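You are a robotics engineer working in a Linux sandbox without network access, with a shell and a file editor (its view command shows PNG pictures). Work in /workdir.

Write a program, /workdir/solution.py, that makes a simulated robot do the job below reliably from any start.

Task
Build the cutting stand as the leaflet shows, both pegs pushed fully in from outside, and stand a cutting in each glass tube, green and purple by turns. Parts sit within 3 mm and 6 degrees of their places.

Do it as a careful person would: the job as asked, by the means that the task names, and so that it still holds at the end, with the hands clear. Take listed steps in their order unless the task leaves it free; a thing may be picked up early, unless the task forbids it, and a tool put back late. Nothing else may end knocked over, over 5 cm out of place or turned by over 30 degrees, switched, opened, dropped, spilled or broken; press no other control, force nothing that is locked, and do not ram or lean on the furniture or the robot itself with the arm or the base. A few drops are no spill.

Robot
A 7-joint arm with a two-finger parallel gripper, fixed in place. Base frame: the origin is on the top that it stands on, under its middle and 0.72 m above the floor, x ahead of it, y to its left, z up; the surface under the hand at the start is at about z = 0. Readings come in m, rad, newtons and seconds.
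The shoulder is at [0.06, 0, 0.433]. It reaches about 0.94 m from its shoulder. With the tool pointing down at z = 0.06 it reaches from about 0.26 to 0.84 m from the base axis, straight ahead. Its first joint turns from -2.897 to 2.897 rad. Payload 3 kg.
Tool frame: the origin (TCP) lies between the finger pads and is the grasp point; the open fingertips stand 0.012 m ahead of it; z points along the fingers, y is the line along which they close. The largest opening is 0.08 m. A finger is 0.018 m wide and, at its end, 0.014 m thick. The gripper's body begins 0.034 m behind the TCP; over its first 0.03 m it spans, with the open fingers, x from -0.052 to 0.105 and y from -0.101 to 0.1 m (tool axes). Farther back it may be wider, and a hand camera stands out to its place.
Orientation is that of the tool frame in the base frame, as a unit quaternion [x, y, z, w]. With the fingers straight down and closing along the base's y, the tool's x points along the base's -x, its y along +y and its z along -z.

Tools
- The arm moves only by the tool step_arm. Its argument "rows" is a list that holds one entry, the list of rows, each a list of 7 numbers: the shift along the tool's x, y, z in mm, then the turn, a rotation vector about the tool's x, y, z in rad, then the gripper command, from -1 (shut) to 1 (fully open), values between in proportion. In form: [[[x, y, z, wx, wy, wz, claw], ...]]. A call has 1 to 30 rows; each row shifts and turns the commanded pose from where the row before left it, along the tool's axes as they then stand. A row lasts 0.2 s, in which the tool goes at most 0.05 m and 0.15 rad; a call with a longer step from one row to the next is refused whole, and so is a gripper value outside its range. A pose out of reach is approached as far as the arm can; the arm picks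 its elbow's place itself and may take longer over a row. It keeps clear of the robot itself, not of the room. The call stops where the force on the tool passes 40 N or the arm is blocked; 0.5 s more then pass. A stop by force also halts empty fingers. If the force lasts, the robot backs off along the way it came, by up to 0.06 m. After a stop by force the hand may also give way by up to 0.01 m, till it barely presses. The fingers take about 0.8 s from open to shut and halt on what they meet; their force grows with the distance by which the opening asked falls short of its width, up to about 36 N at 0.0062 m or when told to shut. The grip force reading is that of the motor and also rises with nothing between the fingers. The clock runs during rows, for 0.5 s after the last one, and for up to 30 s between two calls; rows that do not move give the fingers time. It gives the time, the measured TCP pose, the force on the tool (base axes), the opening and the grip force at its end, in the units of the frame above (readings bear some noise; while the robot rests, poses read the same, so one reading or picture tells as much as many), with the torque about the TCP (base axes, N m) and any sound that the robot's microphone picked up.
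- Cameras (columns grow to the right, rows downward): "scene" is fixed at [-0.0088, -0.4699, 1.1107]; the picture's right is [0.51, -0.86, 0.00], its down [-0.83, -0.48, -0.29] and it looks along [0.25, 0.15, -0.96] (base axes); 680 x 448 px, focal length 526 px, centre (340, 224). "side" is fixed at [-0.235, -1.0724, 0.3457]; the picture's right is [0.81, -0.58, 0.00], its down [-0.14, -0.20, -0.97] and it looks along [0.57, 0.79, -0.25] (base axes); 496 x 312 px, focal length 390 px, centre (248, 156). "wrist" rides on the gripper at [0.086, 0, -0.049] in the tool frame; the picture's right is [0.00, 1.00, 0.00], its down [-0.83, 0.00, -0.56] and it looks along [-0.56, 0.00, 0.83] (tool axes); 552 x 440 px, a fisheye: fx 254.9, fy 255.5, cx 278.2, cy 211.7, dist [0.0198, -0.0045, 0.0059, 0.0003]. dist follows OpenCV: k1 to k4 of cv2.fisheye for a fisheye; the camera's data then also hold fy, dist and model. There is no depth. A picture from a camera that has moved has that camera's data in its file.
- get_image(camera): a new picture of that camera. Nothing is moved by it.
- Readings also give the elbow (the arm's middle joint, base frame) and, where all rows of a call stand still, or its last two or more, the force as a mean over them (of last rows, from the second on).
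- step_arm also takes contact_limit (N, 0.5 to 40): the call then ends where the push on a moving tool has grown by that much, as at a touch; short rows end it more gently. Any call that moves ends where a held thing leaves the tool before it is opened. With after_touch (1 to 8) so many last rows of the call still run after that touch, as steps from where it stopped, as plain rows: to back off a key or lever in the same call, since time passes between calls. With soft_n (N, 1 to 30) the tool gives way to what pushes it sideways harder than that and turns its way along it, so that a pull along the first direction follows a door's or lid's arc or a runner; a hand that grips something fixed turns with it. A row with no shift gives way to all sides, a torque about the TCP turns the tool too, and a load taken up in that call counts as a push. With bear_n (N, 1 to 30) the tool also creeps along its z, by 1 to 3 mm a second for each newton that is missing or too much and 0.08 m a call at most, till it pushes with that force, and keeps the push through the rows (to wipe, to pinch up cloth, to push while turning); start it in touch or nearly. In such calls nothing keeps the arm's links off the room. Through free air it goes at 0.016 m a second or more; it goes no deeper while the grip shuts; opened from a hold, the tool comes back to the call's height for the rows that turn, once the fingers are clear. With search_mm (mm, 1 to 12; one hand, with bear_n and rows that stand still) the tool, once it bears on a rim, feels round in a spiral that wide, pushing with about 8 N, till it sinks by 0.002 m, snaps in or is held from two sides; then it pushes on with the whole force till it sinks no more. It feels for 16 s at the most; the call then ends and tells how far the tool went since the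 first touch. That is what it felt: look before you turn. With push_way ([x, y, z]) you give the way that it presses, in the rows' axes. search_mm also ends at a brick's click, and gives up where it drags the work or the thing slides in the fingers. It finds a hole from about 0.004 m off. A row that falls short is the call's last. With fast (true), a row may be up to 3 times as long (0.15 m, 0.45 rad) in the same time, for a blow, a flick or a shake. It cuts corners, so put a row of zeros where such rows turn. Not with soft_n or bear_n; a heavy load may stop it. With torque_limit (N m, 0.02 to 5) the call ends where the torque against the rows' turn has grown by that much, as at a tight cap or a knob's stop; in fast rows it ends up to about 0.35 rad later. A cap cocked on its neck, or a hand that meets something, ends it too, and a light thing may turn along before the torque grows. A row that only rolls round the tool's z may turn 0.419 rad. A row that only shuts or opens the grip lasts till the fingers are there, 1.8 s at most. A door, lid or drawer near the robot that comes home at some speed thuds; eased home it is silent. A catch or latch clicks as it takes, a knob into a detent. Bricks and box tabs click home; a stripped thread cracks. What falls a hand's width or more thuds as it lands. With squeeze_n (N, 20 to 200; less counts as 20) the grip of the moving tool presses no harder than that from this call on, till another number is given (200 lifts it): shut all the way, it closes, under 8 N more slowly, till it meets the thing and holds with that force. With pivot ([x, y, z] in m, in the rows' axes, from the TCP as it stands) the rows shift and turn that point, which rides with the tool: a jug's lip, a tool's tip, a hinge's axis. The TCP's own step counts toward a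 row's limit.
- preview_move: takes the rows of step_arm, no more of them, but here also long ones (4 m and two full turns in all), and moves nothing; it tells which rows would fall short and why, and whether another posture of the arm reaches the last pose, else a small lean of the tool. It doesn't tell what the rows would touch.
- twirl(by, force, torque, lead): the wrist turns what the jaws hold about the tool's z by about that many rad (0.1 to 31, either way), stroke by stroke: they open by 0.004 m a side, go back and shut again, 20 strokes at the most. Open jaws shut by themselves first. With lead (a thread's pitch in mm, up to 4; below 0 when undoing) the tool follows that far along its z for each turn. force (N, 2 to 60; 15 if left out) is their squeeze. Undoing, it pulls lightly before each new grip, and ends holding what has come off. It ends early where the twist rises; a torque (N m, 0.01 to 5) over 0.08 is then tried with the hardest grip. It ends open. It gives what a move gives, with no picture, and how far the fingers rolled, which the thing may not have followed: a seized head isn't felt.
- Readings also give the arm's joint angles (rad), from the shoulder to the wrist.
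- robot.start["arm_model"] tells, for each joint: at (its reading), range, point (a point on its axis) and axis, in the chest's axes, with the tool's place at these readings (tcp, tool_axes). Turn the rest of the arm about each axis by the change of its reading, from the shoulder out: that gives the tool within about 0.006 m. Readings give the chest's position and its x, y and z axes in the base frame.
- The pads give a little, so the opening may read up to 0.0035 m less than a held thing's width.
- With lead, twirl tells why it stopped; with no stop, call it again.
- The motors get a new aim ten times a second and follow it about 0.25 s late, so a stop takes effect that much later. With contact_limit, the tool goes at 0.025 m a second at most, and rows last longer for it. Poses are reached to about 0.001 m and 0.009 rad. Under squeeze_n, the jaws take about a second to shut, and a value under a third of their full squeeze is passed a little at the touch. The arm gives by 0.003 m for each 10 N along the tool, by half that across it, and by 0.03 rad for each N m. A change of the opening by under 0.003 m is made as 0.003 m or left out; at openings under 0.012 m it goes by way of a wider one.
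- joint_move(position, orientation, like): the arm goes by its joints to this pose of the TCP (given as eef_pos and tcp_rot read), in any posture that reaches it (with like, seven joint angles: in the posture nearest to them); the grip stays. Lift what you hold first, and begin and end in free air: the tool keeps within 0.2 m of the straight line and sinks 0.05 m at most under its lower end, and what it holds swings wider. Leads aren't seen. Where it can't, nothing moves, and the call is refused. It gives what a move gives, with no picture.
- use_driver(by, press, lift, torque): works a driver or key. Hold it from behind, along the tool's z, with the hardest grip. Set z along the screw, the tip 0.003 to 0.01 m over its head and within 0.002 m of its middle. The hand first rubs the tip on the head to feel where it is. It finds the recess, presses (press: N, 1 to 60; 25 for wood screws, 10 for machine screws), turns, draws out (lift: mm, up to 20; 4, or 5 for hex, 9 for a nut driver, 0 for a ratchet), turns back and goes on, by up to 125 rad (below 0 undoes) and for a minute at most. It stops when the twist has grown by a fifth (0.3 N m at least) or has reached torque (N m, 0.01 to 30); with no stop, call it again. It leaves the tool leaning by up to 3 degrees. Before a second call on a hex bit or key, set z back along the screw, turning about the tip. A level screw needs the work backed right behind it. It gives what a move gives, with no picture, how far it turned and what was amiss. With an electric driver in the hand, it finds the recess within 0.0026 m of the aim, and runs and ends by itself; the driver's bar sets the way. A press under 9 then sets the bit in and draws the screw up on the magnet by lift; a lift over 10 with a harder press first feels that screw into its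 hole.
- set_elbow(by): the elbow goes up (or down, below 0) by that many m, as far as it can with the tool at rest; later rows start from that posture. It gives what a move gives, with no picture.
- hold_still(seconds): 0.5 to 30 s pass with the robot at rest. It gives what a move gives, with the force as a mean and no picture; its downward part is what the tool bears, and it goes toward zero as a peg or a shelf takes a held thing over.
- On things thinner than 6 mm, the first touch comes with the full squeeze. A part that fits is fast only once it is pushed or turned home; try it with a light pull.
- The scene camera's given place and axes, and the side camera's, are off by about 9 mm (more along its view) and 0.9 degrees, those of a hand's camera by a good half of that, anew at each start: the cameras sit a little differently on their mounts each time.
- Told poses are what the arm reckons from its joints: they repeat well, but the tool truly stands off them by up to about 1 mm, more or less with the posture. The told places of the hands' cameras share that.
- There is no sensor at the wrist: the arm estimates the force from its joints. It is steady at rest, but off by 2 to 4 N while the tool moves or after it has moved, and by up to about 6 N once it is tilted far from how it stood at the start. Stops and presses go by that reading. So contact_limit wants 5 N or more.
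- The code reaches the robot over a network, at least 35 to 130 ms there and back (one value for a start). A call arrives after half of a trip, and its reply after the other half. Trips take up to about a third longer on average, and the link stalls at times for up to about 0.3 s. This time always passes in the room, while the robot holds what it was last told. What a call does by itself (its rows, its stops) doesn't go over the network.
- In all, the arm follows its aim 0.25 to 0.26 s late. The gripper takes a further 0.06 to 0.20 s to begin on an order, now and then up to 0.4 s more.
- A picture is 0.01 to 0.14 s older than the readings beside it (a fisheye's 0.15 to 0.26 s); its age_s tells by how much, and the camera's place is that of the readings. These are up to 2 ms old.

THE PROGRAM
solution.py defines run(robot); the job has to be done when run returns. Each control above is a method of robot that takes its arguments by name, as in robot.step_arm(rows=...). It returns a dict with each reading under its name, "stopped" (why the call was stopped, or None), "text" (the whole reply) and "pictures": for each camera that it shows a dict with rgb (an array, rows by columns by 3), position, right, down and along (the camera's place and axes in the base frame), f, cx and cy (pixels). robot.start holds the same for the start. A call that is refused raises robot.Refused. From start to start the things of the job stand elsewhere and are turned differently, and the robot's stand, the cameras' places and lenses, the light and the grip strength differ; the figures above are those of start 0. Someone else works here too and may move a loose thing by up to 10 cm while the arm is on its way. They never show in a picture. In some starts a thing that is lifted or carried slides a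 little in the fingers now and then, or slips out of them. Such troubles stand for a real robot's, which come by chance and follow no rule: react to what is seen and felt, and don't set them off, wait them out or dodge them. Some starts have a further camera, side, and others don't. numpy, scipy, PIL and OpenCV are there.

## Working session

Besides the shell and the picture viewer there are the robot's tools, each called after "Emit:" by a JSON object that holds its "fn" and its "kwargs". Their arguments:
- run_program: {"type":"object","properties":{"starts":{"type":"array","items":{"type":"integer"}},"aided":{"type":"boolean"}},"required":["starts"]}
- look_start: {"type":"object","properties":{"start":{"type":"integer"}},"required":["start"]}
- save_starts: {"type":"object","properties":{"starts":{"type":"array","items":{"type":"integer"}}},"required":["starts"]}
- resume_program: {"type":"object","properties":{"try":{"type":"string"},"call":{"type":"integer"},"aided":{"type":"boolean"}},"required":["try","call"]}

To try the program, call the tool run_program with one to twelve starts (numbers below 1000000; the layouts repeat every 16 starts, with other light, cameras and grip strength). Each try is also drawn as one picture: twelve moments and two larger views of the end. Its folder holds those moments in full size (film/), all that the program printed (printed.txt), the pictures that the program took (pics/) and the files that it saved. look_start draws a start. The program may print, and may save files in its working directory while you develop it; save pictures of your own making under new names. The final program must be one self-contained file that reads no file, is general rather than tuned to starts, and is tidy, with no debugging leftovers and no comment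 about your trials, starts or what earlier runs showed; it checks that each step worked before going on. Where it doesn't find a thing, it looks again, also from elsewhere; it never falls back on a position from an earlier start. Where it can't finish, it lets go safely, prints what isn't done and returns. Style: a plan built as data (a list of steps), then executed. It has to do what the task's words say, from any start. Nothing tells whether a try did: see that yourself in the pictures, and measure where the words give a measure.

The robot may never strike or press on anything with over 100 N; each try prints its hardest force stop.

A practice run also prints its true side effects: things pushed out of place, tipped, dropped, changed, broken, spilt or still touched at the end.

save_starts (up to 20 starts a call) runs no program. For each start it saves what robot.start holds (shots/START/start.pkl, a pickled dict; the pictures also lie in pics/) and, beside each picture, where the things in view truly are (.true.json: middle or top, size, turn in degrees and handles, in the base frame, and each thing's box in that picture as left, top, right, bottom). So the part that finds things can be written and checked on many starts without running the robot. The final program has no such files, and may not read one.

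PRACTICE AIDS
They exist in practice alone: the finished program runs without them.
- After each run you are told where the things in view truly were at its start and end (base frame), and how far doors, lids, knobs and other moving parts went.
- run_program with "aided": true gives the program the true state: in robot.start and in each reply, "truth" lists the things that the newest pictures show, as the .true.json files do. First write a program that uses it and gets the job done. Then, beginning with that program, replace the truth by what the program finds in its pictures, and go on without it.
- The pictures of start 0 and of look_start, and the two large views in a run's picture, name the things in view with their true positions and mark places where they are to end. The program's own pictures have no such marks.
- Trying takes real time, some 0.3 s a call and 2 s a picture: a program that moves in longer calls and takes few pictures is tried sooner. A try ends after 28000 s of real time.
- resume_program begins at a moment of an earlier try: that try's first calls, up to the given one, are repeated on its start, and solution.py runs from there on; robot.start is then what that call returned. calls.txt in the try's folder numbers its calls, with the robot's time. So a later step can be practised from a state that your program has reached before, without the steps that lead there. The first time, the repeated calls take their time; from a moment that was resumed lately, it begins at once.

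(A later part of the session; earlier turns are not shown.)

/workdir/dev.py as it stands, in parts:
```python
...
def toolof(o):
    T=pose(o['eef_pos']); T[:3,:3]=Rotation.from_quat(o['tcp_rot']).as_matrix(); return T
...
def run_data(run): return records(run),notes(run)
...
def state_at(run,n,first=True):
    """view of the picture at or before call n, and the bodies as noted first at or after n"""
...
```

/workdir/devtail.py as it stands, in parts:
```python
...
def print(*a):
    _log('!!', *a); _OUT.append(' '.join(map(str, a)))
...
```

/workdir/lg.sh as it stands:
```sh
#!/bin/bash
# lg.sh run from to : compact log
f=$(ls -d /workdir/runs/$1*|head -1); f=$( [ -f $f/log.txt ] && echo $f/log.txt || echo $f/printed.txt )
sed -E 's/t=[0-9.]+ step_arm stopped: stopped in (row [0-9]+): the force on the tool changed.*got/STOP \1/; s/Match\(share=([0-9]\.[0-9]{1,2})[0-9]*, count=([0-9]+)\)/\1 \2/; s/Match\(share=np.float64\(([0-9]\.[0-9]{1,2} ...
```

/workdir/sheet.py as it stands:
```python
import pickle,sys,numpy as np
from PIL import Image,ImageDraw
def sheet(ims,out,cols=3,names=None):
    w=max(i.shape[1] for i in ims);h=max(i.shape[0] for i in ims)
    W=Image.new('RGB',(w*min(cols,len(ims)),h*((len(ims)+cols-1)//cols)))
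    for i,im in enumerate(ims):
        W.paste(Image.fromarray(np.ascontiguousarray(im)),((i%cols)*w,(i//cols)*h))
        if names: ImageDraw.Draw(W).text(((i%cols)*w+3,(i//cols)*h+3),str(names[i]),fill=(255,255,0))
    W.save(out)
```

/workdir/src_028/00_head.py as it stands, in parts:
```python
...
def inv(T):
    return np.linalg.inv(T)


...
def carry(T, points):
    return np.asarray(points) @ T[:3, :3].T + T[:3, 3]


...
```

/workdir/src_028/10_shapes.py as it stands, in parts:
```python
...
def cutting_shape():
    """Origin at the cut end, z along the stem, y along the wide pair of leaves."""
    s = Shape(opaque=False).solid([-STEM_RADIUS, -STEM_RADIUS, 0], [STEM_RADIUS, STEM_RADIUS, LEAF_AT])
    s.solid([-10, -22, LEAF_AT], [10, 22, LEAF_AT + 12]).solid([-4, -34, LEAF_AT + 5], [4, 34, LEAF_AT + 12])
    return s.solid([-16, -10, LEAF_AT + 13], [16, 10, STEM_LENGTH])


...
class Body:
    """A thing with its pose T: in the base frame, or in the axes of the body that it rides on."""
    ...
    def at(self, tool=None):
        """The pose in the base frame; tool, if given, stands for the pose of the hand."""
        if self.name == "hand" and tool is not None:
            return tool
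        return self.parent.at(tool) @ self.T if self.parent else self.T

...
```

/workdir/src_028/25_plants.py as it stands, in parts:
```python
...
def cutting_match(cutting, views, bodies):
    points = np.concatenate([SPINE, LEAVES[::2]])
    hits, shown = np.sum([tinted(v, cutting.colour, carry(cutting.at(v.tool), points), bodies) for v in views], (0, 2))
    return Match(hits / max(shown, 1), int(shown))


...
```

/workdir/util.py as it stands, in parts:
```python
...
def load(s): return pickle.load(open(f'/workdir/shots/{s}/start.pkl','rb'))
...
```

```bash
cd /workdir && cat ed.py && ./lg.sh 028_start10 | grep 'loosen\|take\|sweep\|swept\|drag\|search\|!!\|recognise\|width\|=== step' | awk '/purple cutting in tube/{c++} c>=1' | cut -c1-190 | head -120
```

```text
def edit(p,*pairs):
    import glob
    p=glob.glob('/workdir/src/'+p+'*')[0]
    s=open(p).read()
    for a,b in pairs:
        assert s.count(a)==1,(p,a,s.count(a))
        s=s.replace(a,b)
    open(p,'w').write(s)
def between(p,a,b,new):
    import glob
    p=glob.glob('/workdir/src/'+p+'*')[0]
    s=open(p).read()
    assert s.count(a)==1,(p,a,s.count(a))
    i=s.index(a); j=s.index(b,i) if b else len(s)
    open(p,'w').write(s[:i]+new+s[j:])
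[501] === step purple cutting in tube 2 t 789.4 cpu 75
[501] take purple cutting True (np.float64(6.2), array([-6.15, -4.29, 116. , -34.86, 90. , 0.]))
[509] recognise purple cutting 0.97 46 [0.5 1.05 0.5 0.63 -0.02 -10.44]
[509] take purple cutting True (np.float64(6.1), array([-5.28, -5.32, 116. , -45.2 , 90. , 0.]))
[513] recognise purple cutting 0.97 45 [0.07 0.92 -0.34 0.44 -0.7 20.89]
[516] width 0.0032 squeeze 9.7 off [-0.07 -0.15 -0.17 -0.04 -0.05 -0.03]
[539] === step green cutting in tube 3 t 853.1 cpu 78
[539] take green cutting True (np.float64(2.9), array([-4.37, -2.71, 112.04, -180. , 60. , -148.15]))
[546] recognise green cutting 0.96 32 [0.2 -2.27 0.14 -1.72 -0.05 5.96]
[546] take green cutting True (np.float64(4.2), array([-3.84, 3.42, 112.04, -180. , 60. , 138.3]))
[550] recognise green cutting 1.0 27 [1.95 0.86 0.61 0.36 -1.22 1.62]
[553] width 0.0038 squeeze 11.6 off [-0.05 0.77 -0.79 0.04 0.26 -0.08]
[577] === step purple cutting in tube 4 t 918.5 cpu 83
[577] take purple cutting False None
[583] recognise purple cutting 0.06 29 [0.47 0.2 1.85 0.48 -0.33 -1.82]
!! purple cutting in tube 4: the purple cutting isn't where it was
[583] === step green cutting in tube 5 t 927.5 cpu 84
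[589] search board True [752.79 -335.41 0. 0. 0. 2.16]
[601] search purple cutting True [956.08 -138.38 2.33 69.6 74.37 -40.51]
[601] take green cutting True (np.float64(5.1), array([7.58, -5.81, 112.35, 180. , 75. , -37.44]))
[608] recognise green cutting 1.0 46 [0.62 0.08 -0.59 0.01 -0.27 3.92]
[608] take green cutting True (np.float64(5.0), array([7.17, -6.31, 112.35, 180. , 75. , -41.39]))
[612] recognise green cutting 1.0 46 [-0.11 0.06 -0.09 0.11 0.33 -2.86]
[615] width 0.0035 squeeze 10.2 off [-0.17 0.31 0.32 -0.07 0.08 -0.08]
[640] === step purple cutting in tube 4 t 1023.6 cpu 91
[640] take purple cutting False None
[648] recognise purple cutting 0.97 45 [-1.2 0.14 0.45 -0.35 0.66 -1.83]
[648] take purple cutting False None
[648] loosen Slide -1.7 [123.81 195.08 9.68 -0. -88.44 103.39]
[651] drag board 0.90 225 [753.44 -334.69 0.92 -0.05 0.05 2.23] [776.07 -370.06 0. 0. 0. 2.3]
[653] width 0.03 squeeze 41.9 off [0.29 -0.14 -0. -0.11 -0. -0.07]
[662] search board True [760.43 -346.53 0. 0. 0. 2.04]
[674] search purple cutting True [955.28 -138.2 2.65 49.53 81.04 -60.88]
[674] take purple cutting False None
[680] recognise purple cutting 0.97 43 [-0.58 0.2 0.37 -0.32 0.51 -0.16]
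[680] take purple cutting False None
[680] loosen Slide -7.2 [135.38 211.38 9.68 -0. -88.44 95.59]
[683] drag board 0.90 225 [760.88 -345.95 0.94 -0.05 0.07 2.12] [736.28 -312.29 0. 0. 0. -21.7]
[685] width 0.03 squeeze 41.6 off [0.06 -0.14 -0.1 0.12 -0.11 0.17]
[694] search board True [735.42 -312.66 0. 0. 0. -21.82]
[706] search purple cutting True [946.09 -148.63 3.71 84.66 -8. -20.06]
[706] take purple cutting False None
[712] recognise purple cutting 0.93 32 [0.31 -0.36 -3.69 0.96 0.23 -7.06]
[712] take purple cutting False None
[712] loosen Slide -8.1 [87.2 225.14 2.5 -0. -82.27 111.26]
[716] drag board 0.90 227 [736.48 -312.25 1.06 -0.11 0.04 -21.81] [776.07 -370.06 0. 0. 0. 2.3]
[718] width 0.03 squeeze 41.5 off [0.26 -0.11 -0.2 0.13 0.09 -0.02]
[727] search board True [774.61 -370.23 0. 0. 0. 1.88]
[739] search purple cutting True [943.57 -144.61 2.69 30.24 83.32 -75.01]
[739] take purple cutting False None
[745] recognise purple cutting 1.0 28 [-0.05 0.28 0.48 -0.53 0.01 -1.82]
[745] take purple cutting False None
[745] loosen Slide -6.1 [118.57 224.94 9.68 -0. -88.44 97.23]
[748] drag board 0.91 226 [775.33 -370.13 0.7 -0.04 0.05 1.94] [753.33 -342.05 0. 0. 0. -13.7]
[750] width 0.03 squeeze 42.1 off [0.06 -0.06 0. 0. -0.23 0.1]
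[759] search board True [752.59 -341.82 0. 0. 0. -13.69]
[772] search purple cutting True [940.81 -145.72 5.19 87.87 -6.67 -13.85]
[772] take purple cutting False None
[779] recognise purple cutting 0.88 27 [0.17 -1.22 1.82 -2.28 -0.72 -7.91]
[779] take purple cutting False None
[779] loosen Slide -3.7 [79.6 222.59 9.3 0. -88.28 112.92]
[782] drag board 0.89 226 [753.43 -341.43 0.84 -0.07 0.07 -13.57] [736.42 -352.74 0. 0. 0. -13.7]
[784] width 0.03 squeeze 42.1 off [0.55 0.05 -0.2 0. 0. -0.02]
[793] search board True [737.31 -352.64 0. 0. 0. -13.44]
[805] search purple cutting True [933.37 -156.51 2.45 35.29 82.77 -68.25]
[805] take purple cutting False None
[811] recognise purple cutting 1.0 29 [-0.26 0.15 1.41 -0.28 0.34 -8.89]
[811] take purple cutting False None
[811] loosen Slide -3.0 [79.47 219.3 9.3 -0. -88.28 117.94]
[815] drag board 0.92 181 [738. -353.4 1.07 -0.11 0.16 -13.43] [717.69 -347.7 0. 0. 0. -21.7]
[817] width 0.03 squeeze 41.9 off [-0.09 -0.43 -0.1 -0.13 -0.1 -0.21]
[826] search board True [720.99 -348.05 0. 0. 0. -19.71]
[838] search purple cutting True [924.53 -166.32 2.06 59.51 78.17 -40.63]
[838] take purple cutting False None
[844] recognise purple cutting 0.96 32 [-0.6 0.78 0.17 -0.1 0.68 -1.77]
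[844] take purple cutting False None
[844] loosen Slide -8.2 [84.99 224.32 2.5 0. -82.27 119.23]
[848] drag board 0.93 196 [722.22 -347.55 0.89 0.21 0.07 -19.71] [770.63 -311.34 0. 0. 0. 18.3]
[850] width 0.04 squeeze 41.5 off [0.33 -0.52 -0.2 0.11 -0.02 -0.01]
!! purple cutting in tube 4: the purple cutting can't be brought to its place
[852] === step purple cutting in tube 4 t 1382.1 cpu 117
[859] search board True [768.19 -312. 0. 0. 0. 17.48]
[872] search purple cutting True [945. -129.74 2.04 23.53 -82.72 48.95]
[872] take purple cutting False None
[880] recognise purple cutting 0.89 38 [0.17 -0.43 0.91 0.59 -0.55 7.7]
[880] take purple cutting False None
[880] loosen Slide -8.0 [188.73 137.64 9.68 -0. -88.44 71.8]
[884] drag board 0.93 196 [768.51 -310.89 0.62 0.31 0.12 17.51] [762.27 -343.58 0. 0. 0. -5.7]
[886] width 0.04 squeeze 42.5 off [0.29 0. -0.2 0.15 -0.21 0.02]
[895] search board True [762.18 -342.37 0. 0. 0. -2.33]
[908] search purple cutting True [937.14 -133.89 8.35 86.94 -15.31 -13.62]
[908] take purple cutting False None
[916] recognise purple cutting 0.96 28 [2.3 -5.82 -3.86 -2.08 -1.46 1.36]
[916] take purple cutting False None
[916] loosen Slide -7.0 [132.11 222.72 9.3 0. -88.28 91.9]
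[920] drag board 0.93 193 [763.16 -341.22 0.88 0.25 0.12 -2.29] [726.18 -310.01 0. 0. 0. -21.7]
[922] width 0.04 squeeze 41.8 off [0.37 -0.39 0.1 0.11 -0. 0.11]
[931] search board True [726.61 -310.65 0. 0. 0. -21.89]
[943] search purple cutting True [934.25 -144.77 4.93 -86.08 14.14 161.86]
[943] take purple cutting False None
[950] recognise purple cutting 1.0 27 [-0.01 0.85 -1.68 1.01 -0.61 -2.02]
[950] take purple cutting False None
[950] loosen Slide -1.5 [58.03 208.12 9.68 0. -88.44 125.18]
[954] drag board 0.91 225 [727.55 -310.05 1.16 -0.13 0.08 -21.89] [755.31 -376.52 0. 0. 0. 2.3]
[956] width 0.03 squeeze 41.4 off [0.15 -0.26 -0.2 -0.13 -0.09 0.01]
[965] search board True [754.03 -376.96 0. 0. 0. 1.77]
[977] search purple cutting True [924.06 -151.4 2.97 -37.56 -82.76 112.19]
[977] take purple cutting False None
[983] recognise purple cutting 0.96 29 [-0.05 -0.35 -0.44 -0.06 -0.12 14.97]
[983] take purple cutting False None
[983] loosen Slide -2.2 [100.42 223.01 2.5 0. -85.51 104.62]
[986] drag board 0.92 226 [754.35 -376.55 0.99 -0.05 0.09 1.87] [781.5 -369.85 0. 0. 0. 26.3]
[988] width 0.03 squeeze 41.1 off [0.33 -0.27 -0.2 0.12 -0.11 0.03]
[997] search board True [781.2 -369.46 0. 0. 0. 25.66]
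[1009] search purple cutting True [928.14 -139.16 -0.17 -81.04 10.88 164.09]
[1009] take purple cutting False None
[1015] recognise purple cutting 0.88 43 [0.12 -2.08 2.3 -1.67 -0.67 -16.59]
[1015] take purple cutting False None
[1015] loosen Slide -1.3 [171.79 176.24 9.3 -0. -88.28 75.24]
[1018] drag board 0.91 225 [781.22 -369.05 0.72 0.03 0.06 25.7] [718.72 -343.44 0. 0. 0. -13.7]
```

```bash
cd /workdir && cat dev.py ov.py t24.py top.py | head -150; ls runs/028_start10 shots/10 shots/10/pics
```

```text
import glob,pickle,sys,json,time
_src=''.join(open(f).read() for f in sorted(glob.glob('/workdir/src/*.py')))
exec(compile(_src,'solution_dev','exec'))
from sheet import sheet
from PIL import Image
np.set_printoptions(precision=3,suppress=True,linewidth=170)
def draw(view,bodies,others=(),zoom=2,gain=1.0,flip=True,crop=None):
    im=cv2.resize(np.clip(view.rgb*gain,0,255).astype(np.uint8),None,fx=zoom,fy=zoom,interpolation=cv2.INTER_CUBIC)
    for b in bodies:
        P=view.edges(b,list(bodies)+list(others))
        held=b.chain()[-1].name=='hand'
        if getattr(b,'colour',None) is not None:
            P=np.array([[0,0,z] for z in range(0,158,6)]+[[0,y,132] for y in (-34,-22,-10,10,22,34)])*MM
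            P=np.repeat(carry(b.at(view.tool),P)[:,None],5,1)
        if not len(P): continue
        uv=(view.project(P)+.5)*zoom-.5
        for u in uv[:,2]:
            if np.abs(u).max()<1e4: cv2.circle(im,tuple(int(x*16) for x in u),12 if zoom>1 else 6,(255,0,0) if held or getattr(b,'colour',None) else (0,255,0),-1,cv2.LINE_AA,4)
    if crop is not None: im=im[crop[1]*zoom:crop[3]*zoom,crop[0]*zoom:crop[2]*zoom]
    return im[::-1,::-1] if flip and view.dist is not None else im
def toolof(o):
    T=pose(o['eef_pos']); T[:3,:3]=Rotation.from_quat(o['tcp_rot']).as_matrix(); return T
def P(x,y,z,yaw): return pose([x,y,z],[0,0,yaw*DEG])
def show(T): return np.concatenate([T[:3,3]*1000,Rotation.from_matrix(T[:3,:3]).as_euler('xyz',degrees=True)]).round(2)
def orth(view,T,xr,yr,res,grid=10,gain=1.0):
    """plane z=0 of pose T; ranges in mm; y up"""
    from PIL import ImageDraw
    xs=np.arange(xr[0],xr[1],res);ys=np.arange(yr[1],yr[0],-res)
    X,Y=np.meshgrid(xs,ys)
    uv=view.project(carry(T,np.stack([X,Y,0*X],-1)*MM)).astype(np.float32)
    im=np.clip(cv2.remap(view.rgb,uv[...,0],uv[...,1],cv2.INTER_CUBIC)*gain,0,255).astype(np.uint8)
    if grid:
        I=Image.fromarray(im);D=ImageDraw.Draw(I,'RGBA')
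        for x in np.arange(np.ceil(xr[0]/grid)*grid,xr[1],grid):
            c=(x-xr[0])/res; D.line([(c,0),(c,len(ys))],fill=(0,255,255,45)); D.text((c+1,0),f'{x:.0f}',fill=(255,255,0))
        for y in np.arange(np.ceil(yr[0]/grid)*grid,yr[1],grid):
            c=(yr[1]-y)/res; D.line([(0,c),(len(xs),c)],fill=(0,255,255,45)); D.text((0,c),f'{y:.0f}',fill=(255,255,0))
        im=np.array(I)
    return im
def true_bodies(s):
    from util import truth
    t=truth(s); g=lambda n:[x for x in t if x['name']==n]
    out={}
    b=g('cutting stand base')[0]; out['base']=Body('base',base_shape(),P(*b['centre'][:2],.022,b['yaw']))
    lo=np.array(g('lower rail')[0]['centre']); 
    if g('top rail'): y=unit((np.array(g('top rail')[0]['centre'])-lo)*[1,1,0])
    else: y=unit((lo-np.array(b['centre']))*[1,1,0])
    yw=g('lower rail')[0]['yaw']
    if heading((yw+90)*DEG)@y<0: yw+=180
    T=P(lo[0],lo[1],0,yw); out['tray']=Body('tray',tray_shape(),T)
    out['low']=Body('low',rail_shape(40.6),T@pose([0,0,.02])); out['top']=Body('top',rail_shape(28.8),T@pose([0,.087,.02]))
    for k,x in enumerate((5,85)): out[f'end{k}']=Body('end',end_shape(),T@P(x*MM,-.09,.026,90))
    for k,x in enumerate((-112,-67)): out[f'peg{k}']=Body('peg',peg_shape(),T@P(x*MM,-.0926,.015,90))
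    tb=np.array([x['centre'] for x in g('glass tube')]); c=tb.mean(0); x=unit(tb[-1]-tb[0])
    if x@(c-lo)<0: x=-x
    T=frame([c[0],c[1],0],EZ,x); out['board']=Body('board',board_shape(),T)
    for k in range(5):
        out[f'tube{k}']=Body('tube',tube_shape(),T@pose([(k-2)*.05,0,.008]))
    return out
def records(run):
    f=open(sorted(glob.glob(f'/workdir/runs/{run}*/rec.pkl'))[0],'rb'); out=[]
    while True:
        try: out.append(pickle.load(f))
        except Exception: return out
class EndOfReplay(BaseException): pass
class Replay:
    class Refused(Exception): pass
    def __init__(s,run,stop=None):
        s.L=records(run); s.start=s.L[0][2]; s.n=0; s.stop=stop
    def __getattr__(s,name):
        def call(**kw):
            s.n+=1
            if s.n>=len(s.L) or (s.stop and s.n>s.stop): raise EndOfReplay()
            n,k,o=s.L[s.n]
            if n!=name: print('DIVERGED at',s.n,n,name); raise EndOfReplay()
            if isinstance(o,str): raise s.Refused(o)
            return o
        return call
RUNS={0:'005_start0',7:'005_start7',**{s:f'006_start{s}' for s in (1,2,3,4,5,6,8)},**{s:f'007_start{s}' for s in range(9,16)}}
class PicArm(Arm):
    """plays back only the pictures of a run"""
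    def __init__(s,run):
        s.L=records(run)
        class R: start=s.L[0][2]; Refused=Trouble
        Arm.__init__(s,R)
        s.pics={c:[o for n,k,o in s.L[1:] if n=='get_image' and k['camera']==c] for c in ('wrist','scene')}
        s.prev={id(o):p for (_,_,p),(n,k,o) in zip(s.L,s.L[1:])}
    def glide(s,*a,**k): return True
    def look(s,camera='wrist'):
        o=s.pics[camera].pop(0); r=o
        while 'eef_pos' not in r: r=s.prev[id(r)]
        s._note(r); v=s._view(camera,o['pictures'][camera]); s.hand.T=v.tool; return v
class PicBench(Bench):
    def look_at(s,*a,**k): return s.arm.look()
def surveyed(s):
    """bench with saved survey result and the survey's views"""
    b=PicBench(PicArm(RUNS[s])); a=b.arm
    T,M=pickle.load(open(f'/workdir/v/survey{s}.pkl','rb'))
    for n in T: getattr(b,n).T=T[n]
    for k in M: a.mounts[k].T=M[k]
    for x in (b.board,b.tray,b.base): b.bodies+=b.group(x)
    b.bodies+=[b.leaflet,b.counter]; b.counter.ride(None)
    views=[a.look() for _ in range(len(a.pics['wrist']))]
    a.look('scene'); views.append(a.look('scene'))
    return b,views
def tile(ims,cols):
    h=max(i.shape[0] for i in ims); w=max(i.shape[1] for i in ims)
    out=np.zeros((h*-(-len(ims)//cols),w*cols,3),np.uint8)
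    for k,i in enumerate(ims): out[k//cols*h:k//cols*h+i.shape[0],k%cols*w:k%cols*w+i.shape[1]]=i
    return out
def save(im,name): Image.fromarray(np.ascontiguousarray(im)).save(f'/workdir/v/{name}.png')
def note(*a): pass
SHAPES={'table':table_shape,'mounting':mounting_shape,'board':board_shape,'tray':tray_shape,'base':base_shape,'leaflet':leaflet_shape,'counter':counter_shape,
 'lower rail':lambda:rail_shape(40.6),'top rail':lambda:rail_shape(28.8),'end':end_shape,'peg':peg_shape,'tube':tube_shape,'green cutting':cutting_shape,'purple cutting':cutting_shape}
def notes(run):
    f=open(sorted(glob.glob(f'/workdir/runs/{run}*/notes.pkl'))[0],'rb'); out=[]
    while True:
        try: out.append(pickle.load(f))
        except Exception: return out
@functools.lru_cache(2)
def run_data(run): return records(run),notes(run)
def view_at(run,n,mounts):
    L,_=run_data(run)
    while L[n][0]!='get_image': n-=1
    m=n
    while isinstance(L[m][2],str) or 'eef_pos' not in L[m][2]: m-=1
    cam=L[n][1]['camera']; mt=Mount(); mt.T=mounts.get(cam,np.eye(4))
    return View(L[n][2]['pictures'][cam],mt,toolof(L[m][2]),round(L[m][2]['width'],3))
def state_at(run,n,first=True):
    """view of the picture at or before call n, and the bodies as noted first at or after n"""
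    L,N=run_data(run); c=[x for x in N if x[0]>=n]; st=c[0][2] if first else [x for x in c if x[0]==c[0][0]][-1][2]
    v=view_at(run,n,st['mounts']); hand=Body('hand',None,v.tool); B=[]
    for name,kind,col,W,T,par in st['bodies']:
        if name not in SHAPES: continue
        b=Body(name,SHAPES[name](),W,kind=kind,colour=col); b.par=par
        if par=='hand': b.parent=hand; b.T=T
        B.append(b)
    for b in B:
        if b.par and b.par!='hand': b.ride([x for x in B if x.name==b.par][0])
    return v,B
from dev import *
run=sys.argv[1]; ims=[]; zoom=2; crop=None; cols=2; raw=False
for a in sys.argv[2:]:
    if a[0]=='z': zoom=int(a[1:]); continue
    if a[0]=='c': crop=list(map(int,a[1:].split(','))); continue
    if a[0]=='k': cols=int(a[1:]); continue
    if a=='raw': raw=not raw; continue
    if a[0]=='@': run=a[1:]; continue
    v,B=state_at(run,int(a))
    sh=[b for b in B if b.kind in('base','end','rail','peg','tube','cutting','board','tray')]
runs/028_start10:
calls.txt
film
film.png
log.txt
notes.pkl
pics
printed.txt
rec.pkl
solution.py

shots/10:
pics
start.pkl

shots/10/pics:
000_scene.json
000_scene.png
000_scene.true.json
000_side.json
000_side.png
000_side.true.json
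000_wrist.json
000_wrist.png
000_wrist.true.json
```

```bash
cd /workdir && ./py - <<'EOF'
from dev import *
L,N=run_data('028_start10')
for n in (30,501,577,601,648):
    st=[x for x in N if x[0]>=n][0]
    print(st[0],st[1])
    for name,kind,col,W,T,par in st[2]['bodies']:
        if kind=='cutting': print('  ',name,par,(W[:3,3]*1000).round(0),(carry(W,[0,0,.157])*1000).round(0))
t=json.load(open('shots/10/pics/000_scene.true.json'))
print(t if not isinstance(t,dict) else t.keys())
EOF
python ov.py 028_start10 z1 k2 583 raw 583 raw 648 raw 648
```

```text
30 recognise
   green cutting board [ 699. -223.   10.] [ 698. -220.  167.]
   green cutting board [ 748. -221.    8.] [ 750. -219.  165.]
   green cutting None [ 680. -200.   10.] [ 539. -132.   17.]
   purple cutting board [ 917. -156.    2.] [ 853. -298.   24.]
   purple cutting None [ 711. -128.    5.] [ 866. -105.   18.]
501     stand
   green cutting base [ 473. -326.   34.] [ 479. -332.  191.]
   green cutting board [ 749. -219.    7.] [ 750. -217.  164.]
   green cutting None [ 680. -200.   10.] [ 539. -132.   17.]
   purple cutting board [ 918. -155.    1.] [ 854. -297.   24.]
   purple cutting None [ 711. -128.    5.] [ 866. -105.   18.]
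577     stand
   green cutting base [ 474. -325.   24.] [ 480. -329.  181.]
   green cutting base [ 391. -324.   21.] [ 386. -349.  176.]
   green cutting None [ 680. -200.   10.] [ 539. -132.   17.]
   purple cutting board [ 918. -155.    1.] [ 854. -297.   24.]
   purple cutting base [ 434. -328.   23.] [ 444. -337.  180.]
601 search
   green cutting base [ 474. -325.   24.] [ 480. -329.  181.]
   green cutting base [ 390. -326.   25.] [ 385. -350.  180.]
   green cutting None [ 680. -200.   10.] [ 539. -132.   17.]
   purple cutting base [ 434. -328.   23.] [ 444. -337.  180.]
   purple cutting None [ 956. -138.    2.] [ 901. -284.   17.]
648 recognise
   green cutting base [ 474. -324.   24.] [ 480. -329.  181.]
   green cutting base [ 390. -325.   25.] [ 385. -350.  180.]
   green cutting base [ 311. -353.   23.] [ 325. -355.  180.]
   purple cutting base [ 434. -328.   23.] [ 444. -337.  180.]
   purple cutting None [ 956. -139.    4.] [ 901. -285.   17.]
dict_keys(['time_s', 'things'])
```

View /workdir/v/ov.png

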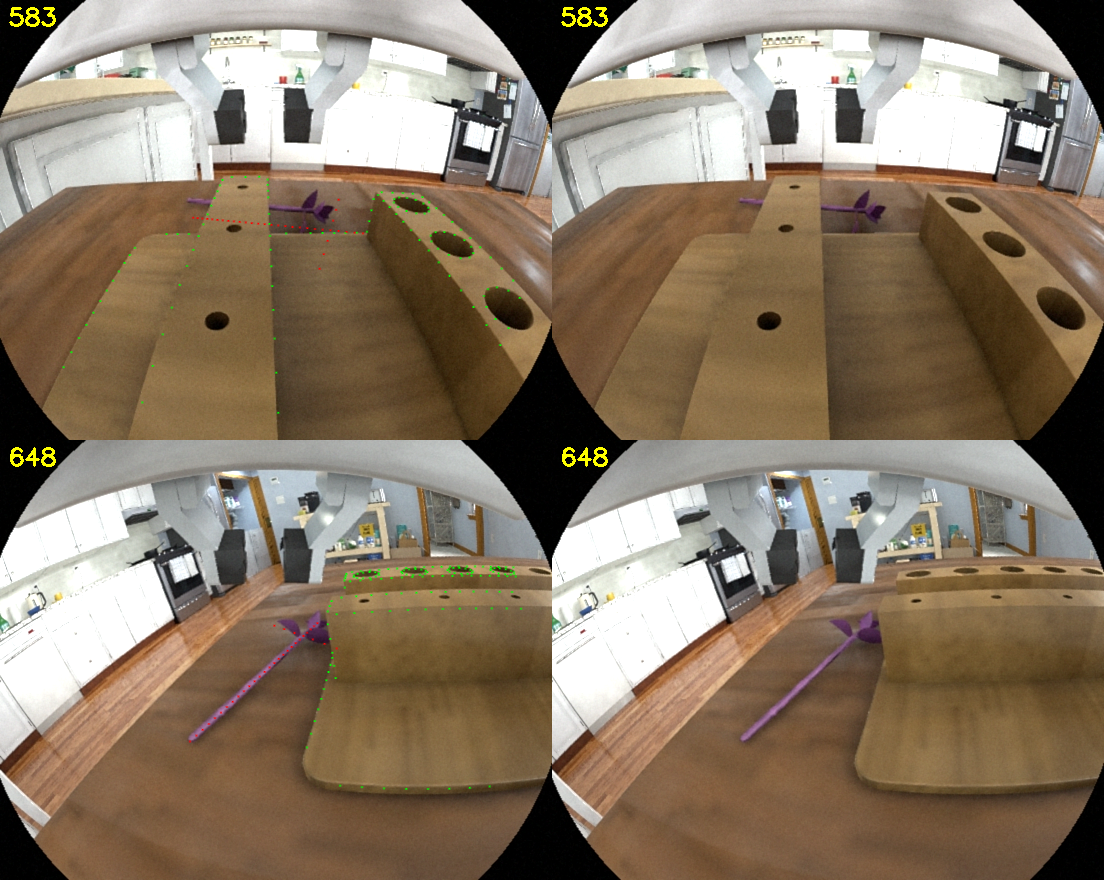

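```bash
cd /workdir && cat > t52.py <<'EOF'
from dev import *
run='028_start10'
L,N=run_data(run)
def cut(n,k):
    st=[x for x in N if x[0]>=n][0]
    return [W for name,kind,col,W,T,par in st[2]['bodies'] if col=='purple'][k]
old,new=cut(30,0),cut(648,1)
for n,(name,kw,o) in enumerate(L):
    if name=='get_image' and n<600:
        try: v,B=state_at(run,n)
        except Exception: continue
        r=[]
        for T in (old,new):
            c=Body('c',cutting_shape(),T,kind='cutting',colour='purple')
            m=cutting_match(c,[v],B); r+=[round(float(m.share),2),m.count]
        if max(r[1],r[3])>15 : print(n,kw['camera'],round(np.linalg.norm(v.eye-old[:3,3]),2),r)
EOF
./py t52.py | awk 'NR%1==0' | head -70; ./lg.sh 028_start10 | grep '=== step\|drag\|!!' | head -40 | cut -c1-150
```

```text
3 wrist 0.69 [0.89, 35, 0.02, 46]
4 scene 1.2 [0.85, 46, 0.0, 46]
13 wrist 0.66 [1.0, 24, 0.19, 16]
16 wrist 0.43 [0.96, 46, 0.0, 46]
19 wrist 0.51 [0.97, 29, 0.06, 34]
22 wrist 0.36 [0.95, 44, 0.0, 46]
25 wrist 0.44 [0.84, 45, 0.0, 46]
26 scene 1.2 [0.85, 46, 0.0, 46]
363 wrist 0.62 [0.9, 29, 0.12, 24]
366 wrist 0.6 [0.76, 29, 0.18, 28]
368 wrist 0.6 [0.72, 29, 0.19, 27]
373 wrist 0.59 [0.78, 18, 0.17, 23]
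376 wrist 0.34 [0.61, 46, 0.0, 46]
397 wrist 0.41 [0.12, 33, 0.02, 46]
420 wrist 0.32 [0.93, 30, 0.02, 43]
429 wrist 0.74 [0.89, 27, 0.27, 26]
433 wrist 0.73 [0.7, 27, 0.31, 26]
437 wrist 0.73 [0.67, 21, 0.4, 20]
440 wrist 0.26 [0.96, 28, 0.02, 46]
449 wrist 0.78 [0.0, 26, 0.0, 28]
452 wrist 0.76 [0.0, 18, 0.0, 25]
457 wrist 0.76 [0.0, 21, 0.0, 25]
468 wrist 0.38 [1.0, 30, 0.09, 46]
472 wrist 0.44 [0.74, 35, 0.14, 35]
477 wrist 0.39 [0.96, 26, 0.16, 25]
486 wrist 0.61 [0.93, 27, 0.25, 28]
489 wrist 0.6 [0.85, 27, 0.26, 27]
491 wrist 0.59 [0.65, 26, 0.33, 27]
505 wrist 0.27 [1.0, 21, 0.0, 41]
509 wrist 0.29 [0.95, 44, 0.0, 46]
513 wrist 0.23 [0.95, 21, 0.0, 22]
535 wrist 0.64 [1.0, 23, 0.05, 22]
542 wrist 0.33 [0.96, 25, 0.0, 28]
546 wrist 0.4 [0.96, 28, 0.09, 32]
550 wrist 0.3 [1.0, 14, 0.0, 20]
580 wrist 0.22 [1.0, 45, 0.0, 46]
583 wrist 0.25 [0.07, 29, 0.87, 31]
586 wrist 0.46 [0.0, 26, 0.9, 20]
589 wrist 0.33 [0.0, 46, 0.96, 46]
592 wrist 0.36 [0.0, 46, 0.96, 46]
595 wrist 0.43 [0.0, 40, 1.0, 46]
598 wrist 0.38 [0.0, 34, 0.8, 44]
[0] === step survey of the table t 0 cpu 0
[26] === step room round the base t 45.8 cpu 27
[26] === step end in the base t 45.8 cpu 27
[55] === step end in the base t 103.3 cpu 29
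[110] === step room round the tray t 173.7 cpu 33
[110] === step lower rail on the ends t 173.7 cpu 33
[213] === step top rail on the ends t 293.6 cpu 43
[269] === step peg fully in its end t 367.2 cpu 48
[311] === step peg fully in its end t 432.4 cpu 52
[351] === step tube 1 in the stand t 493.4 cpu 56
[373] === step tube 2 in the stand t 537.1 cpu 58
[394] === step tube 3 in the stand t 589.7 cpu 60
[416] === step tube 4 in the stand t 633.0 cpu 62
[437] === step tube 5 in the stand t 672.5 cpu 64
[465] === step green cutting in tube 1 t 722.5 cpu 68
[501] === step purple cutting in tube 2 t 789.4 cpu 75
[539] === step green cutting in tube 3 t 853.1 cpu 78
[577] === step purple cutting in tube 4 t 918.5 cpu 83
!! purple cutting in tube 4: the purple cutting isn't where it was
[583] === step green cutting in tube 5 t 927.5 cpu 84
[640] === step purple cutting in tube 4 t 1023.6 cpu 91
[651] drag board 0.90 225 [753.44 -334.69 0.92 -0.05 0.05 2.23] [776.07 -370.06 0. 0. 0. 2.3]
[683] drag board 0.90 225 [760.88 -345.95 0.94 -0.05 0.07 2.12] [736.28 -312.29 0. 0. 0. -21.7]
[716] drag board 0.90 227 [736.48 -312.25 1.06 -0.11 0.04 -21.81] [776.07 -370.06 0. 0. 0. 2.3]
[748] drag board 0.91 226 [775.33 -370.13 0.7 -0.04 0.05 1.94] [753.33 -342.05 0. 0. 0. -13.7]
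[782] drag board 0.89 226 [753.43 -341.43 0.84 -0.07 0.07 -13.57] [736.42 -352.74 0. 0. 0. -13.7]
[815] drag board 0.92 181 [738. -353.4 1.07 -0.11 0.16 -13.43] [717.69 -347.7 0. 0. 0. -21.7]
[848] drag board 0.93 196 [722.22 -347.55 0.89 0.21 0.07 -19.71] [770.63 -311.34 0. 0. 0. 18.3]
!! purple cutting in tube 4: the purple cutting can't be brought to its place
[852] === step purple cutting in tube 4 t 1382.1 cpu 117
[884] drag board 0.93 196 [768.51 -310.89 0.62 0.31 0.12 17.51] [762.27 -343.58 0. 0. 0. -5.7]
[920] drag board 0.93 193 [763.16 -341.22 0.88 0.25 0.12 -2.29] [726.18 -310.01 0. 0. 0. -21.7]
[954] drag board 0.91 225 [727.55 -310.05 1.16 -0.13 0.08 -21.89] [755.31 -376.52 0. 0. 0. 2.3]
[986] drag board 0.92 226 [754.35 -376.55 0.99 -0.05 0.09 1.87] [781.5 -369.85 0. 0. 0. 26.3]
[1018] drag board 0.91 225 [781.22 -369.05 0.72 0.03 0.06 25.7] [718.72 -343.44 0. 0. 0. -13.7]
[1050] drag board 0.90 227 [718.32 -342.75 0.87 -0.09 0.05 -13.96] [762.13 -349.03 0. 0. 0. 18.3]
[1082] drag board 0.90 226 [758.74 -349.71 0.7 -0.01 0.09 16.81] [745.36 -354.27 0. 0. 0. -5.7]
!! purple cutting in tube 4: the purple cutting can't be brought to its place
[1086] === step purple cutting in tube 4 t 1754.4 cpu 145
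[1116] drag board 0.90 226 [743.1 -354.13 0.87 -0.07 0.07 -5.8] [755.31 -376.52 0. 0. 0. 2.3]
```

```bash
cd /workdir && ./py - <<'EOF'
from dev import *
run='028_start10'
L,N=run_data(run)
c=np.array([.886,-.227,.013])
for n in list(range(438,442))+list(range(510,518))+list(range(577,585)):
    name,kw,o=L[n]
    if 'eef_pos' in o: print(n,name,o['eef_pos'],round(np.linalg.norm(o['eef_pos']-c),3),toolof(o)[:3,2].round(2),o['width'],o['force'],o['time_s'],o.get('stopped'),[l for l in o['text'].split('\n') if 'sound' in l])
EOF
./lg.sh 028_start15 | grep 'loosen\|take\|sweep\|swept\|drag\|search\|!!\|recognise\|width\|=== step' | awk '/purple cutting in tube/{c++} c>=1' | cut -c1-170 | head -70
```

```text
438 joint_move [0.8533, -0.3307, 0.1697] 0.191 [ 0.44 -0.23 -0.87] 0.0383 [0.8, -1.6, -1.0] 677.2 None []
439 step_arm [0.8535, -0.3307, 0.1698] 0.191 [ 0.44 -0.23 -0.87] 0.0383 [0.7, -2.9, -1.4] 678.0 None []
441 step_arm [0.8533, -0.3309, 0.1153] 0.149 [ 0.44 -0.23 -0.87] 0.0383 [0.6, -2.0, -1.6] 681.6 None []
510 joint_move [0.8072, -0.1423, 0.2781] 0.289 [ 0.03 -0.13 -0.99] 0.0157 [1.3, -1.2, -0.2] 804.1 None []
511 joint_move [0.8193, -0.1013, 0.0805] 0.157 [ 0.11 -0.13 -0.99] 0.0157 [1.7, -2.2, -1.7] 806.2 None []
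512 step_arm [0.8193, -0.1014, 0.0808] 0.158 [ 0.11 -0.13 -0.99] 0.0157 [1.7, -2.2, -1.6] 807.0 None []
514 step_arm [0.8243, -0.1087, 0.0271] 0.134 [ 0.11 -0.13 -0.99] 0.0157 [1.1, -2.2, -1.4] 810.6 None []
515 step_arm [0.8249, -0.1095, 0.0225] 0.133 [ 0.11 -0.13 -0.99] 0.0157 [1.8, -1.6, 0.2] 812.4 None []
516 step_arm [0.825, -0.1096, 0.0227] 0.133 [ 0.11 -0.13 -0.99] 0.0032 [1.8, -1.7, 0.3] 814.3 None []
517 step_arm [0.825, -0.1095, 0.0484] 0.137 [ 0.11 -0.13 -0.99] 0.0035 [1.2, -1.9, -1.5] 816.3 None []
578 joint_move [0.8373, -0.2373, 0.1232] 0.121 [ 0.49  0.22 -0.84] 0.0157 [-0.2, -2.2, -1.2] 922.4 None []
579 step_arm [0.8373, -0.2376, 0.1234] 0.121 [ 0.49  0.22 -0.84] 0.0157 [0.5, -1.5, -1.3] 923.2 None []
581 joint_move [0.8077, -0.2307, 0.106] 0.122 [ 0.43 -0.01 -0.9 ] 0.0157 [1.4, -2.4, -2.5] 926.7 None []
582 step_arm [0.8076, -0.2307, 0.1059] 0.122 [ 0.43 -0.01 -0.9 ] 0.0157 [1.4, -2.4, -2.5] 927.5 None []
584 joint_move [0.7134, -0.2435, 0.2821] 0.32 [-0.17 -0.4  -0.9 ] 0.0157 [2.3, -2.0, -0.7] 929.9 None []
[517] === step purple cutting in tube 2 t 852.9 cpu 79
[517] take purple cutting True (np.float64(6.0), array([-5.18, -0.48, 102.72, 180. , -45. , 5.26]))
[525] recognise purple cutting 0.87 33 [0.56 -1.64 1.78 -1.02 -0.58 -1.41]
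[525] take purple cutting True (np.float64(5.6), array([-5.17, 0.59, 102.72, 180. , -45. , -6.56]))
[529] recognise purple cutting 1.0 33 [1.73 0.48 -0.63 0.62 -1.35 4.86]
[532] width 0.0043 squeeze 8.7 off [0.41 -0.87 -0.39 -0.01 -0.09 -0.06]
[554] === step green cutting in tube 3 t 916.6 cpu 84
[554] take green cutting True (np.float64(3.3), array([7.68, -2.72, 103.77, -180. , 60. , -19.48]))
[561] recognise green cutting 1.0 46 [0.48 0.34 0.32 0.04 0.01 -3.07]
[561] take green cutting True (np.float64(3.3), array([7.81, -2.3 , 103.77, 180. , 60. , -16.38]))
[565] recognise green cutting 1.0 39 [0.02 -0.07 -0.09 0.02 -0.12 1.71]
[568] width 0.0042 squeeze 6.2 off [0.08 -0.08 -0.07 -0.1 -0.02 -0.11]
[592] === step purple cutting in tube 4 t 984.4 cpu 90
[592] take purple cutting False None
[598] recognise purple cutting 1.0 40 [0.06 -0.81 3.73 -0.09 0.58 1.55]
[598] take purple cutting False None
[598] loosen Slide 2.4 [48.22 210.87 7.5 0. -87.55 140.3]
[602] drag board 0.94 146 [213.93 -638.73 0.18 0.44 0.32 -90.23] [177.82 -617.38 0. 0. 0. -90.15]
[604] width 0.04 squeeze 32.4 off [-0.33 0.33 -0.3 -0.24 0.08 -0.23]
[613] search board True [191.32 -625.37 0. 0. 0. -89.77]
[625] search purple cutting True [450.02 -718.09 3.36 -79.28 -65.97 111.66]
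[625] take purple cutting False (np.float64(14.7), array([11.63, -1.35, 38.46, 132.09, 83.38, -53.97]))
[631] recognise purple cutting 0.97 44 [-0.54 0.11 1.02 -0.26 0.22 -1.29]
[631] take purple cutting False (np.float64(15.3), array([11.9 , -1.18, 37.31, 137.88, 83.18, -47.21]))
[635] recognise purple cutting 0.96 27 [0.22 0.01 0.17 0.11 -0.36 -1.53]
[638] width 0.0027 squeeze 1.1 off [-0.19 0.28 -0.94 -0.09 0.13 0.27]
!! purple cutting in tube 4: the purple cutting wasn't caught
[639] === step green cutting in tube 5 t 1071.4 cpu 98
[652] search purple cutting True [450.14 -718.49 2.06 -79.54 -64.11 111.48]
[652] take green cutting True (np.float64(4.7), array([-4.5 , 2.49, 112.04, -180. , 60. , 151.]))
[660] recognise green cutting 1.0 38 [4.93 16.37 0.95 5.88 -1.35 0.07]
[660] take green cutting True (np.float64(4.0), array([-9.27, 5.22, 115.22, -180. , 60. , 150.62]))
[664] recognise green cutting 1.0 41 [0.66 0.65 -0.28 0.26 -0.13 -1.89]
[667] width 0.0037 squeeze 6.6 off [0.07 0.36 0.4 0.12 0.05 0.07]
[691] === step purple cutting in tube 4 t 1157.1 cpu 104
[691] take purple cutting False None
[697] recognise purple cutting 0.97 44 [0.8 0.41 1.38 -0.05 0.01 -2.07]
[697] take purple cutting False None
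[697] loosen Sweep 2.7 [67.93 237.42 8.83 -0. -88.09 134.08]
[701] sweep False [-0.2 0.36 -0.65 0.05 0.02 0.15] [1. -2.6 -1.]
[702] swept [0.08 -0. 0.1 0.05 0.02 0.15] [1.4 -2.3 -0.9]
[716] search purple cutting True [439.4 -699.68 7.62 86.24 -10.21 -54.28]
[716] take purple cutting False (np.float64(9.2), array([0.06, 11.51, 24.21, 12.25, -65.75, 79.16]))
[722] recognise purple cutting 0.86 45 [0.87 1.05 5.39 0.91 -0.03 -11.7]
[722] take purple cutting False (np.float64(8.2), array([-1.93, 9.7 , 16.21, 29.24, -79.8 , 73.43]))
[725] recognise purple cutting 1.0 37 [-0.34 0.67 -0.01 0.41 0.01 2.6]
[728] width 0.002 squeeze 0.0 off [0.11 0.13 0.04 -0.06 -0.37 -0.11]
!! purple cutting in tube 4: the purple cutting wasn't caught
[729] === step purple cutting in tube 4 t 1226.2 cpu 110
[742] search purple cutting True [434.59 -697.03 4.47 -79.02 -69.22 136.13]
[742] take purple cutting False (np.float64(8.9), array([11.07, -3.9 , 25.64, 7.97, -51.62, -26.32]))
[748] recognise purple cutting 0.93 46 [-0.81 0.33 0.84 0.08 1.09 1.13]
[748] take purple cutting False (np.float64(9.5), array([11.09, -4.08, 25.62, 7.4 , -48.63, -26.74]))
[752] recognise purple cutting 0.02 46 [-0.1 0.01 -0.03 0. 0.1 -0.57]
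!! purple cutting in tube 4: the purple cutting isn't where it was
[752] === step purple cutting in tube 4 t 1260.6 cpu 115
[764] search purple cutting True [417.34 -776.52 6.68 -80.94 -72.13 138.38]
[764] take purple cutting False None
[771] recognise purple cutting 0.91 46 [-3.47 0.43 0.29 0.01 2.01 1.06]
[771] take purple cutting False None
[771] loosen Slide -9.3 [152.4 225.96 2.5 0. -85.51 146.14]
[775] drag board 0.94 220 [191.67 -626.09 0.71 0.07 0.16 -89.79] [206.75 -603.22 0. 0. 0. -106.15]
[777] width 0.04 squeeze 32.2 off [0.39 -0.37 -0.3 -0.08 -0.08 0.13]
[786] search board True [209.11 -602.6 0. 0. 0. -102.86]
[798] search purple cutting True [418.14 -776.9 3.68 -76.42 -73.41 133.56]
[798] take purple cutting False None
[805] recognise purple cutting 0.91 46 [0.27 1.25 0.32 -0.08 1.15 2.94]
[805] take purple cutting False None
[805] loosen Slide -9.0 [122.79 241.45 2.5 -0. -85.51 158.99]
[809] drag board 0.93 146 [207.59 -603.46 0.21 0.36 0.34 -102.94] [197.5 -619.39 0. 0. 0. -98.15]
```

```bash
cd /workdir && grep -c "isn't where it was\|has moved" runs/0[12]*/log.txt | grep -v ':0'; for f in runs/02[1-8]*/log.txt; do grep -B3 -A0 "isn't where it was" $f | grep 'recognise' | sed "s|^|$f |" | cut -c1-150; done
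```

```text
runs/015_start12/log.txt:5
runs/015_start14/log.txt:3
runs/015_start9/log.txt:1
runs/018_start12/log.txt:1
runs/018_start9/log.txt:1
runs/024_start5/log.txt:2
runs/024_start8/log.txt:1
runs/028_start10/log.txt:1
runs/028_start15/log.txt:1
runs/028_start3/log.txt:1
runs/024_start5/log.txt [358] recognise tube Match(share=0.48187133123687764, count=23) [ 1.31 -0.48  0.    0.08  0.05 -0.  ]
runs/024_start5/log.txt [840] recognise purple cutting Match(share=np.float64(0.46875), count=32) [-2.14 -2.9  -3.27 -2.15  0.96  1.87]
runs/028_start10/log.txt [583] recognise purple cutting Match(share=np.float64(0.06896551724137931), count=29) [ 0.47  0.2   1.85  0.48 -0.33 -1.82]
runs/028_start15/log.txt [748] recognise purple cutting Match(share=np.float64(0.9347826086956522), count=46) [-0.81  0.33  0.84  0.08  1.09  1.13]
runs/028_start15/log.txt [752] recognise purple cutting Match(share=np.float64(0.021739130434782608), count=46) [-0.1   0.01 -0.03  0.    0.1  -0.57]
```

```bash
cd /workdir && python ov.py 028_start15 c120,60,440,330 z1 k3 598 635 703 722 725 752 && ./py - <<'EOF'
from dev import *
run='028_start15'
L,N=run_data(run)
for n in (598,625,635,697,716,722,725,742,748,764):
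    v,B=state_at(run,n)
    bd=[b for b in B if b.name=='board'][0]
    c=[b for b in B if b.colour=='purple' and b.par!='base'][0]
    print(n,(carry(inv(bd.at())@c.at(),[[0,0,0],[0,0,.13]])*1000).round(0).ravel(), 'eye',(carry(inv(c.at()),v.eye)*1000).round(0), (v.eye*1000).round(0))
EOF
```

```text
598 [102. 250.   8. 152. 131.  14.] eye [-144. -123.   15.] [ 394. -600.  114.]
625 [ 94. 258.   3. 161. 147.  13.] eye [ 259. -216.    0.] [ 519. -785.  327.]
635 [ 94. 257.   3. 161. 146.  13.] eye [128. -20. -40.] [ 477. -671.  127.]
697 [ 94. 257.   3. 160. 145.  13.] eye [156.  93.  -1.] [ 381. -587.  109.]
716 [ 75. 248.   8. 149. 141.  16.] eye [ 42. 292. 324.] [ 185. -866.  323.]
722 [ 79. 244.   9. 153. 137.  15.] eye [-119.  145.    2.] [ 374. -606.  157.]
725 [ 79. 244.  10. 153. 137.  15.] eye [-20. 130.  84.] [ 358. -730.  143.]
742 [ 73. 243.   4. 180. 171.  13.] eye [319. 149. 269.] [  86. -768.  269.]
748 [ 73. 242.   4. 181. 170.  15.] eye [182.  81. 101.] [ 266. -692.  151.]
764 [152. 225.   7. 261. 154.  13.] eye [ 272.  -45. -188.] [ 494. -586.  270.]
```

View /workdir/v/ov.png

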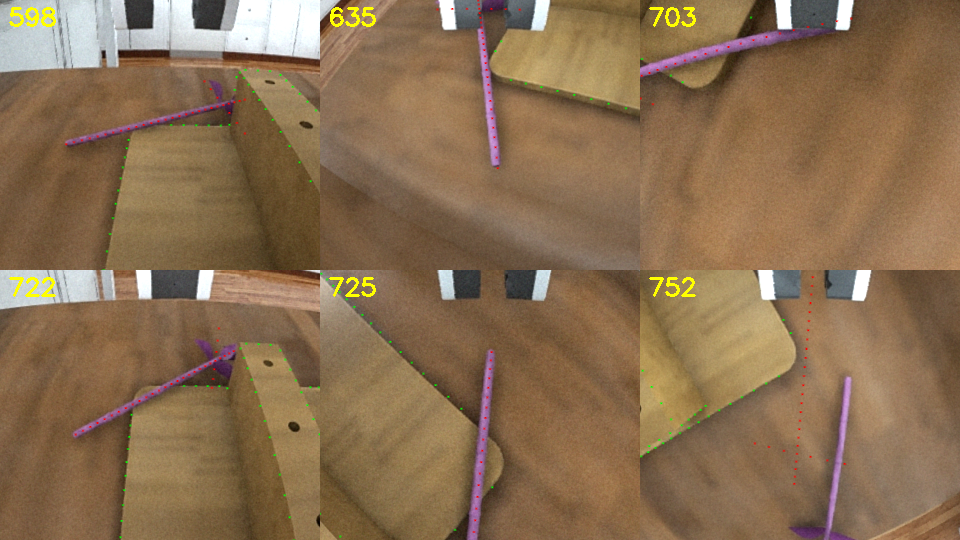

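```bash
cd /workdir && grep -n '!!' runs/028_start6/log.txt; n=$(grep -B8 '!!' runs/028_start6/log.txt | grep -o '^\[[0-9]*' | head -1 | tr -d '['); ./lg.sh 028_start6 $((n-30)) $((n+75)) | grep -v 'land\|candidate' | cut -c1-170
```

```text
465:!! purple cutting in tube 4: the purple cutting isn't in its tube
508:!! purple cutting in tube 4: the purple cutting wasn't caught
526:!! purple cutting in tube 4: the purple cutting is nowhere to be seen
536:!! purple cutting in tube 4: the purple cutting is nowhere to be seen
546:!! purple cutting in tube 4: the purple cutting is nowhere to be seen
547:!! Not done: purple cutting in tube 4
[624] search purple cutting True [542.06 345.16 1.27 76.15 67.21 -48.75]
[624] take purple cutting True (np.float64(4.5), array([-9.87, 3.98, 115.22, -180. , 60. , 158.02]))
[630] recognise purple cutting 1.0 46 [-1.08 -0.3 0.56 -0.12 0.91 1.62]
[630] take purple cutting True (np.float64(4.5), array([-9.76, 4.25, 115.22, -180. , 60. , 156.45]))
[634] recognise purple cutting 0.95 46 [-0.05 0.57 0.05 0.53 0.07 0.25]
[637] width 0.0036 squeeze 8.4 off [-0.24 0.25 0.59 -0.1 0.11 0.04]
[643] held 0.89 37 [0.36 0.86 -0.57 4.07 -0.26 2.4]
[643] stand 0.75 54 False [312.54 326.08 22.06 -0.01 -0.02 81.5] lean 0.0
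[644] gate 69.86729588732629 tip 0 [0. 0. 0.]
[646] held 0.92 38 [-0. -1.75 -0.28 -8.69 -0.56 -5.05]
[646] stand 0.67 107 False [312.19 326.2 21.94 0.07 -0.02 81.45] lean -0.0
[646] before [-0.35 -0.08 -0.05]
[648] held 0.87 38 [-2.58 3.52 -1.64 15.19 -2.87 8.58]
[648] stand 0.74 251 False [312.07 326.88 21.71 -0.06 -0.06 81.37] lean -0.0
[648] inside [1.54 0.88 -16.68]
[655] stand 0.8 380 False [312.19 326.33 21.68 -0.05 -0.07 81.39] lean 0.0
[655] sight purple cutting 0.83 24 [21.4 13.19 28.95 10.81 3.16 -56.06]
[658] stand 0.82 522 False [312. 326.74 21.71 -0.01 -0.1 81.56] lean -0.0
[658] sight purple cutting 0.57 63 [27.62 18.41 5.04 8.96 2.55 -57.4]
!! purple cutting in tube 4: the purple cutting isn't in its tube
[658] === step green cutting in tube 5 t 1164.5 cpu 122
[670] search purple cutting True [318.66 433.14 159.39 86.04 79.64 -12.61]
[670] take green cutting False (np.float64(4.8), array([-9.63, 0.29, 115.12, 175.09, -69.96, 2.4]))
[678] recognise green cutting 0.97 46 [-0.73 -0.35 -0.87 -0.4 0.42 9.5]
[678] take green cutting False (np.float64(5.3), array([-9.66, 1.79, 115.21, 179.84, -69.85, -10.34]))
[683] recognise green cutting 1.0 46 [-0.58 0.44 -0.28 0.53 0.37 -8.05]
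[686] width 0.0034 squeeze 7.1 off [0.06 -0.01 -0.04 -0.12 -0.01 -0.01]
[693] held 1.0 46 [-3.06 -1.06 0.81 -6.14 -0.93 2.2]
[710] search green cutting True [600.64 326.54 1.94 77.39 64.94 -69.36]
[710] take green cutting True (np.float64(4.2), array([-7.42, 3.35, 113.77, -180. , 60. , 155.71]))
[716] recognise green cutting 0.97 46 [-0.83 -0.66 0.48 -0.52 0.61 -7.25]
[716] take green cutting True (np.float64(4.0), array([-7.78, 2.39, 113.77, -180. , 60. , 162.95]))
[720] recognise green cutting 1.0 46 [-0.12 0.14 0.24 0.02 0.11 -0.29]
```

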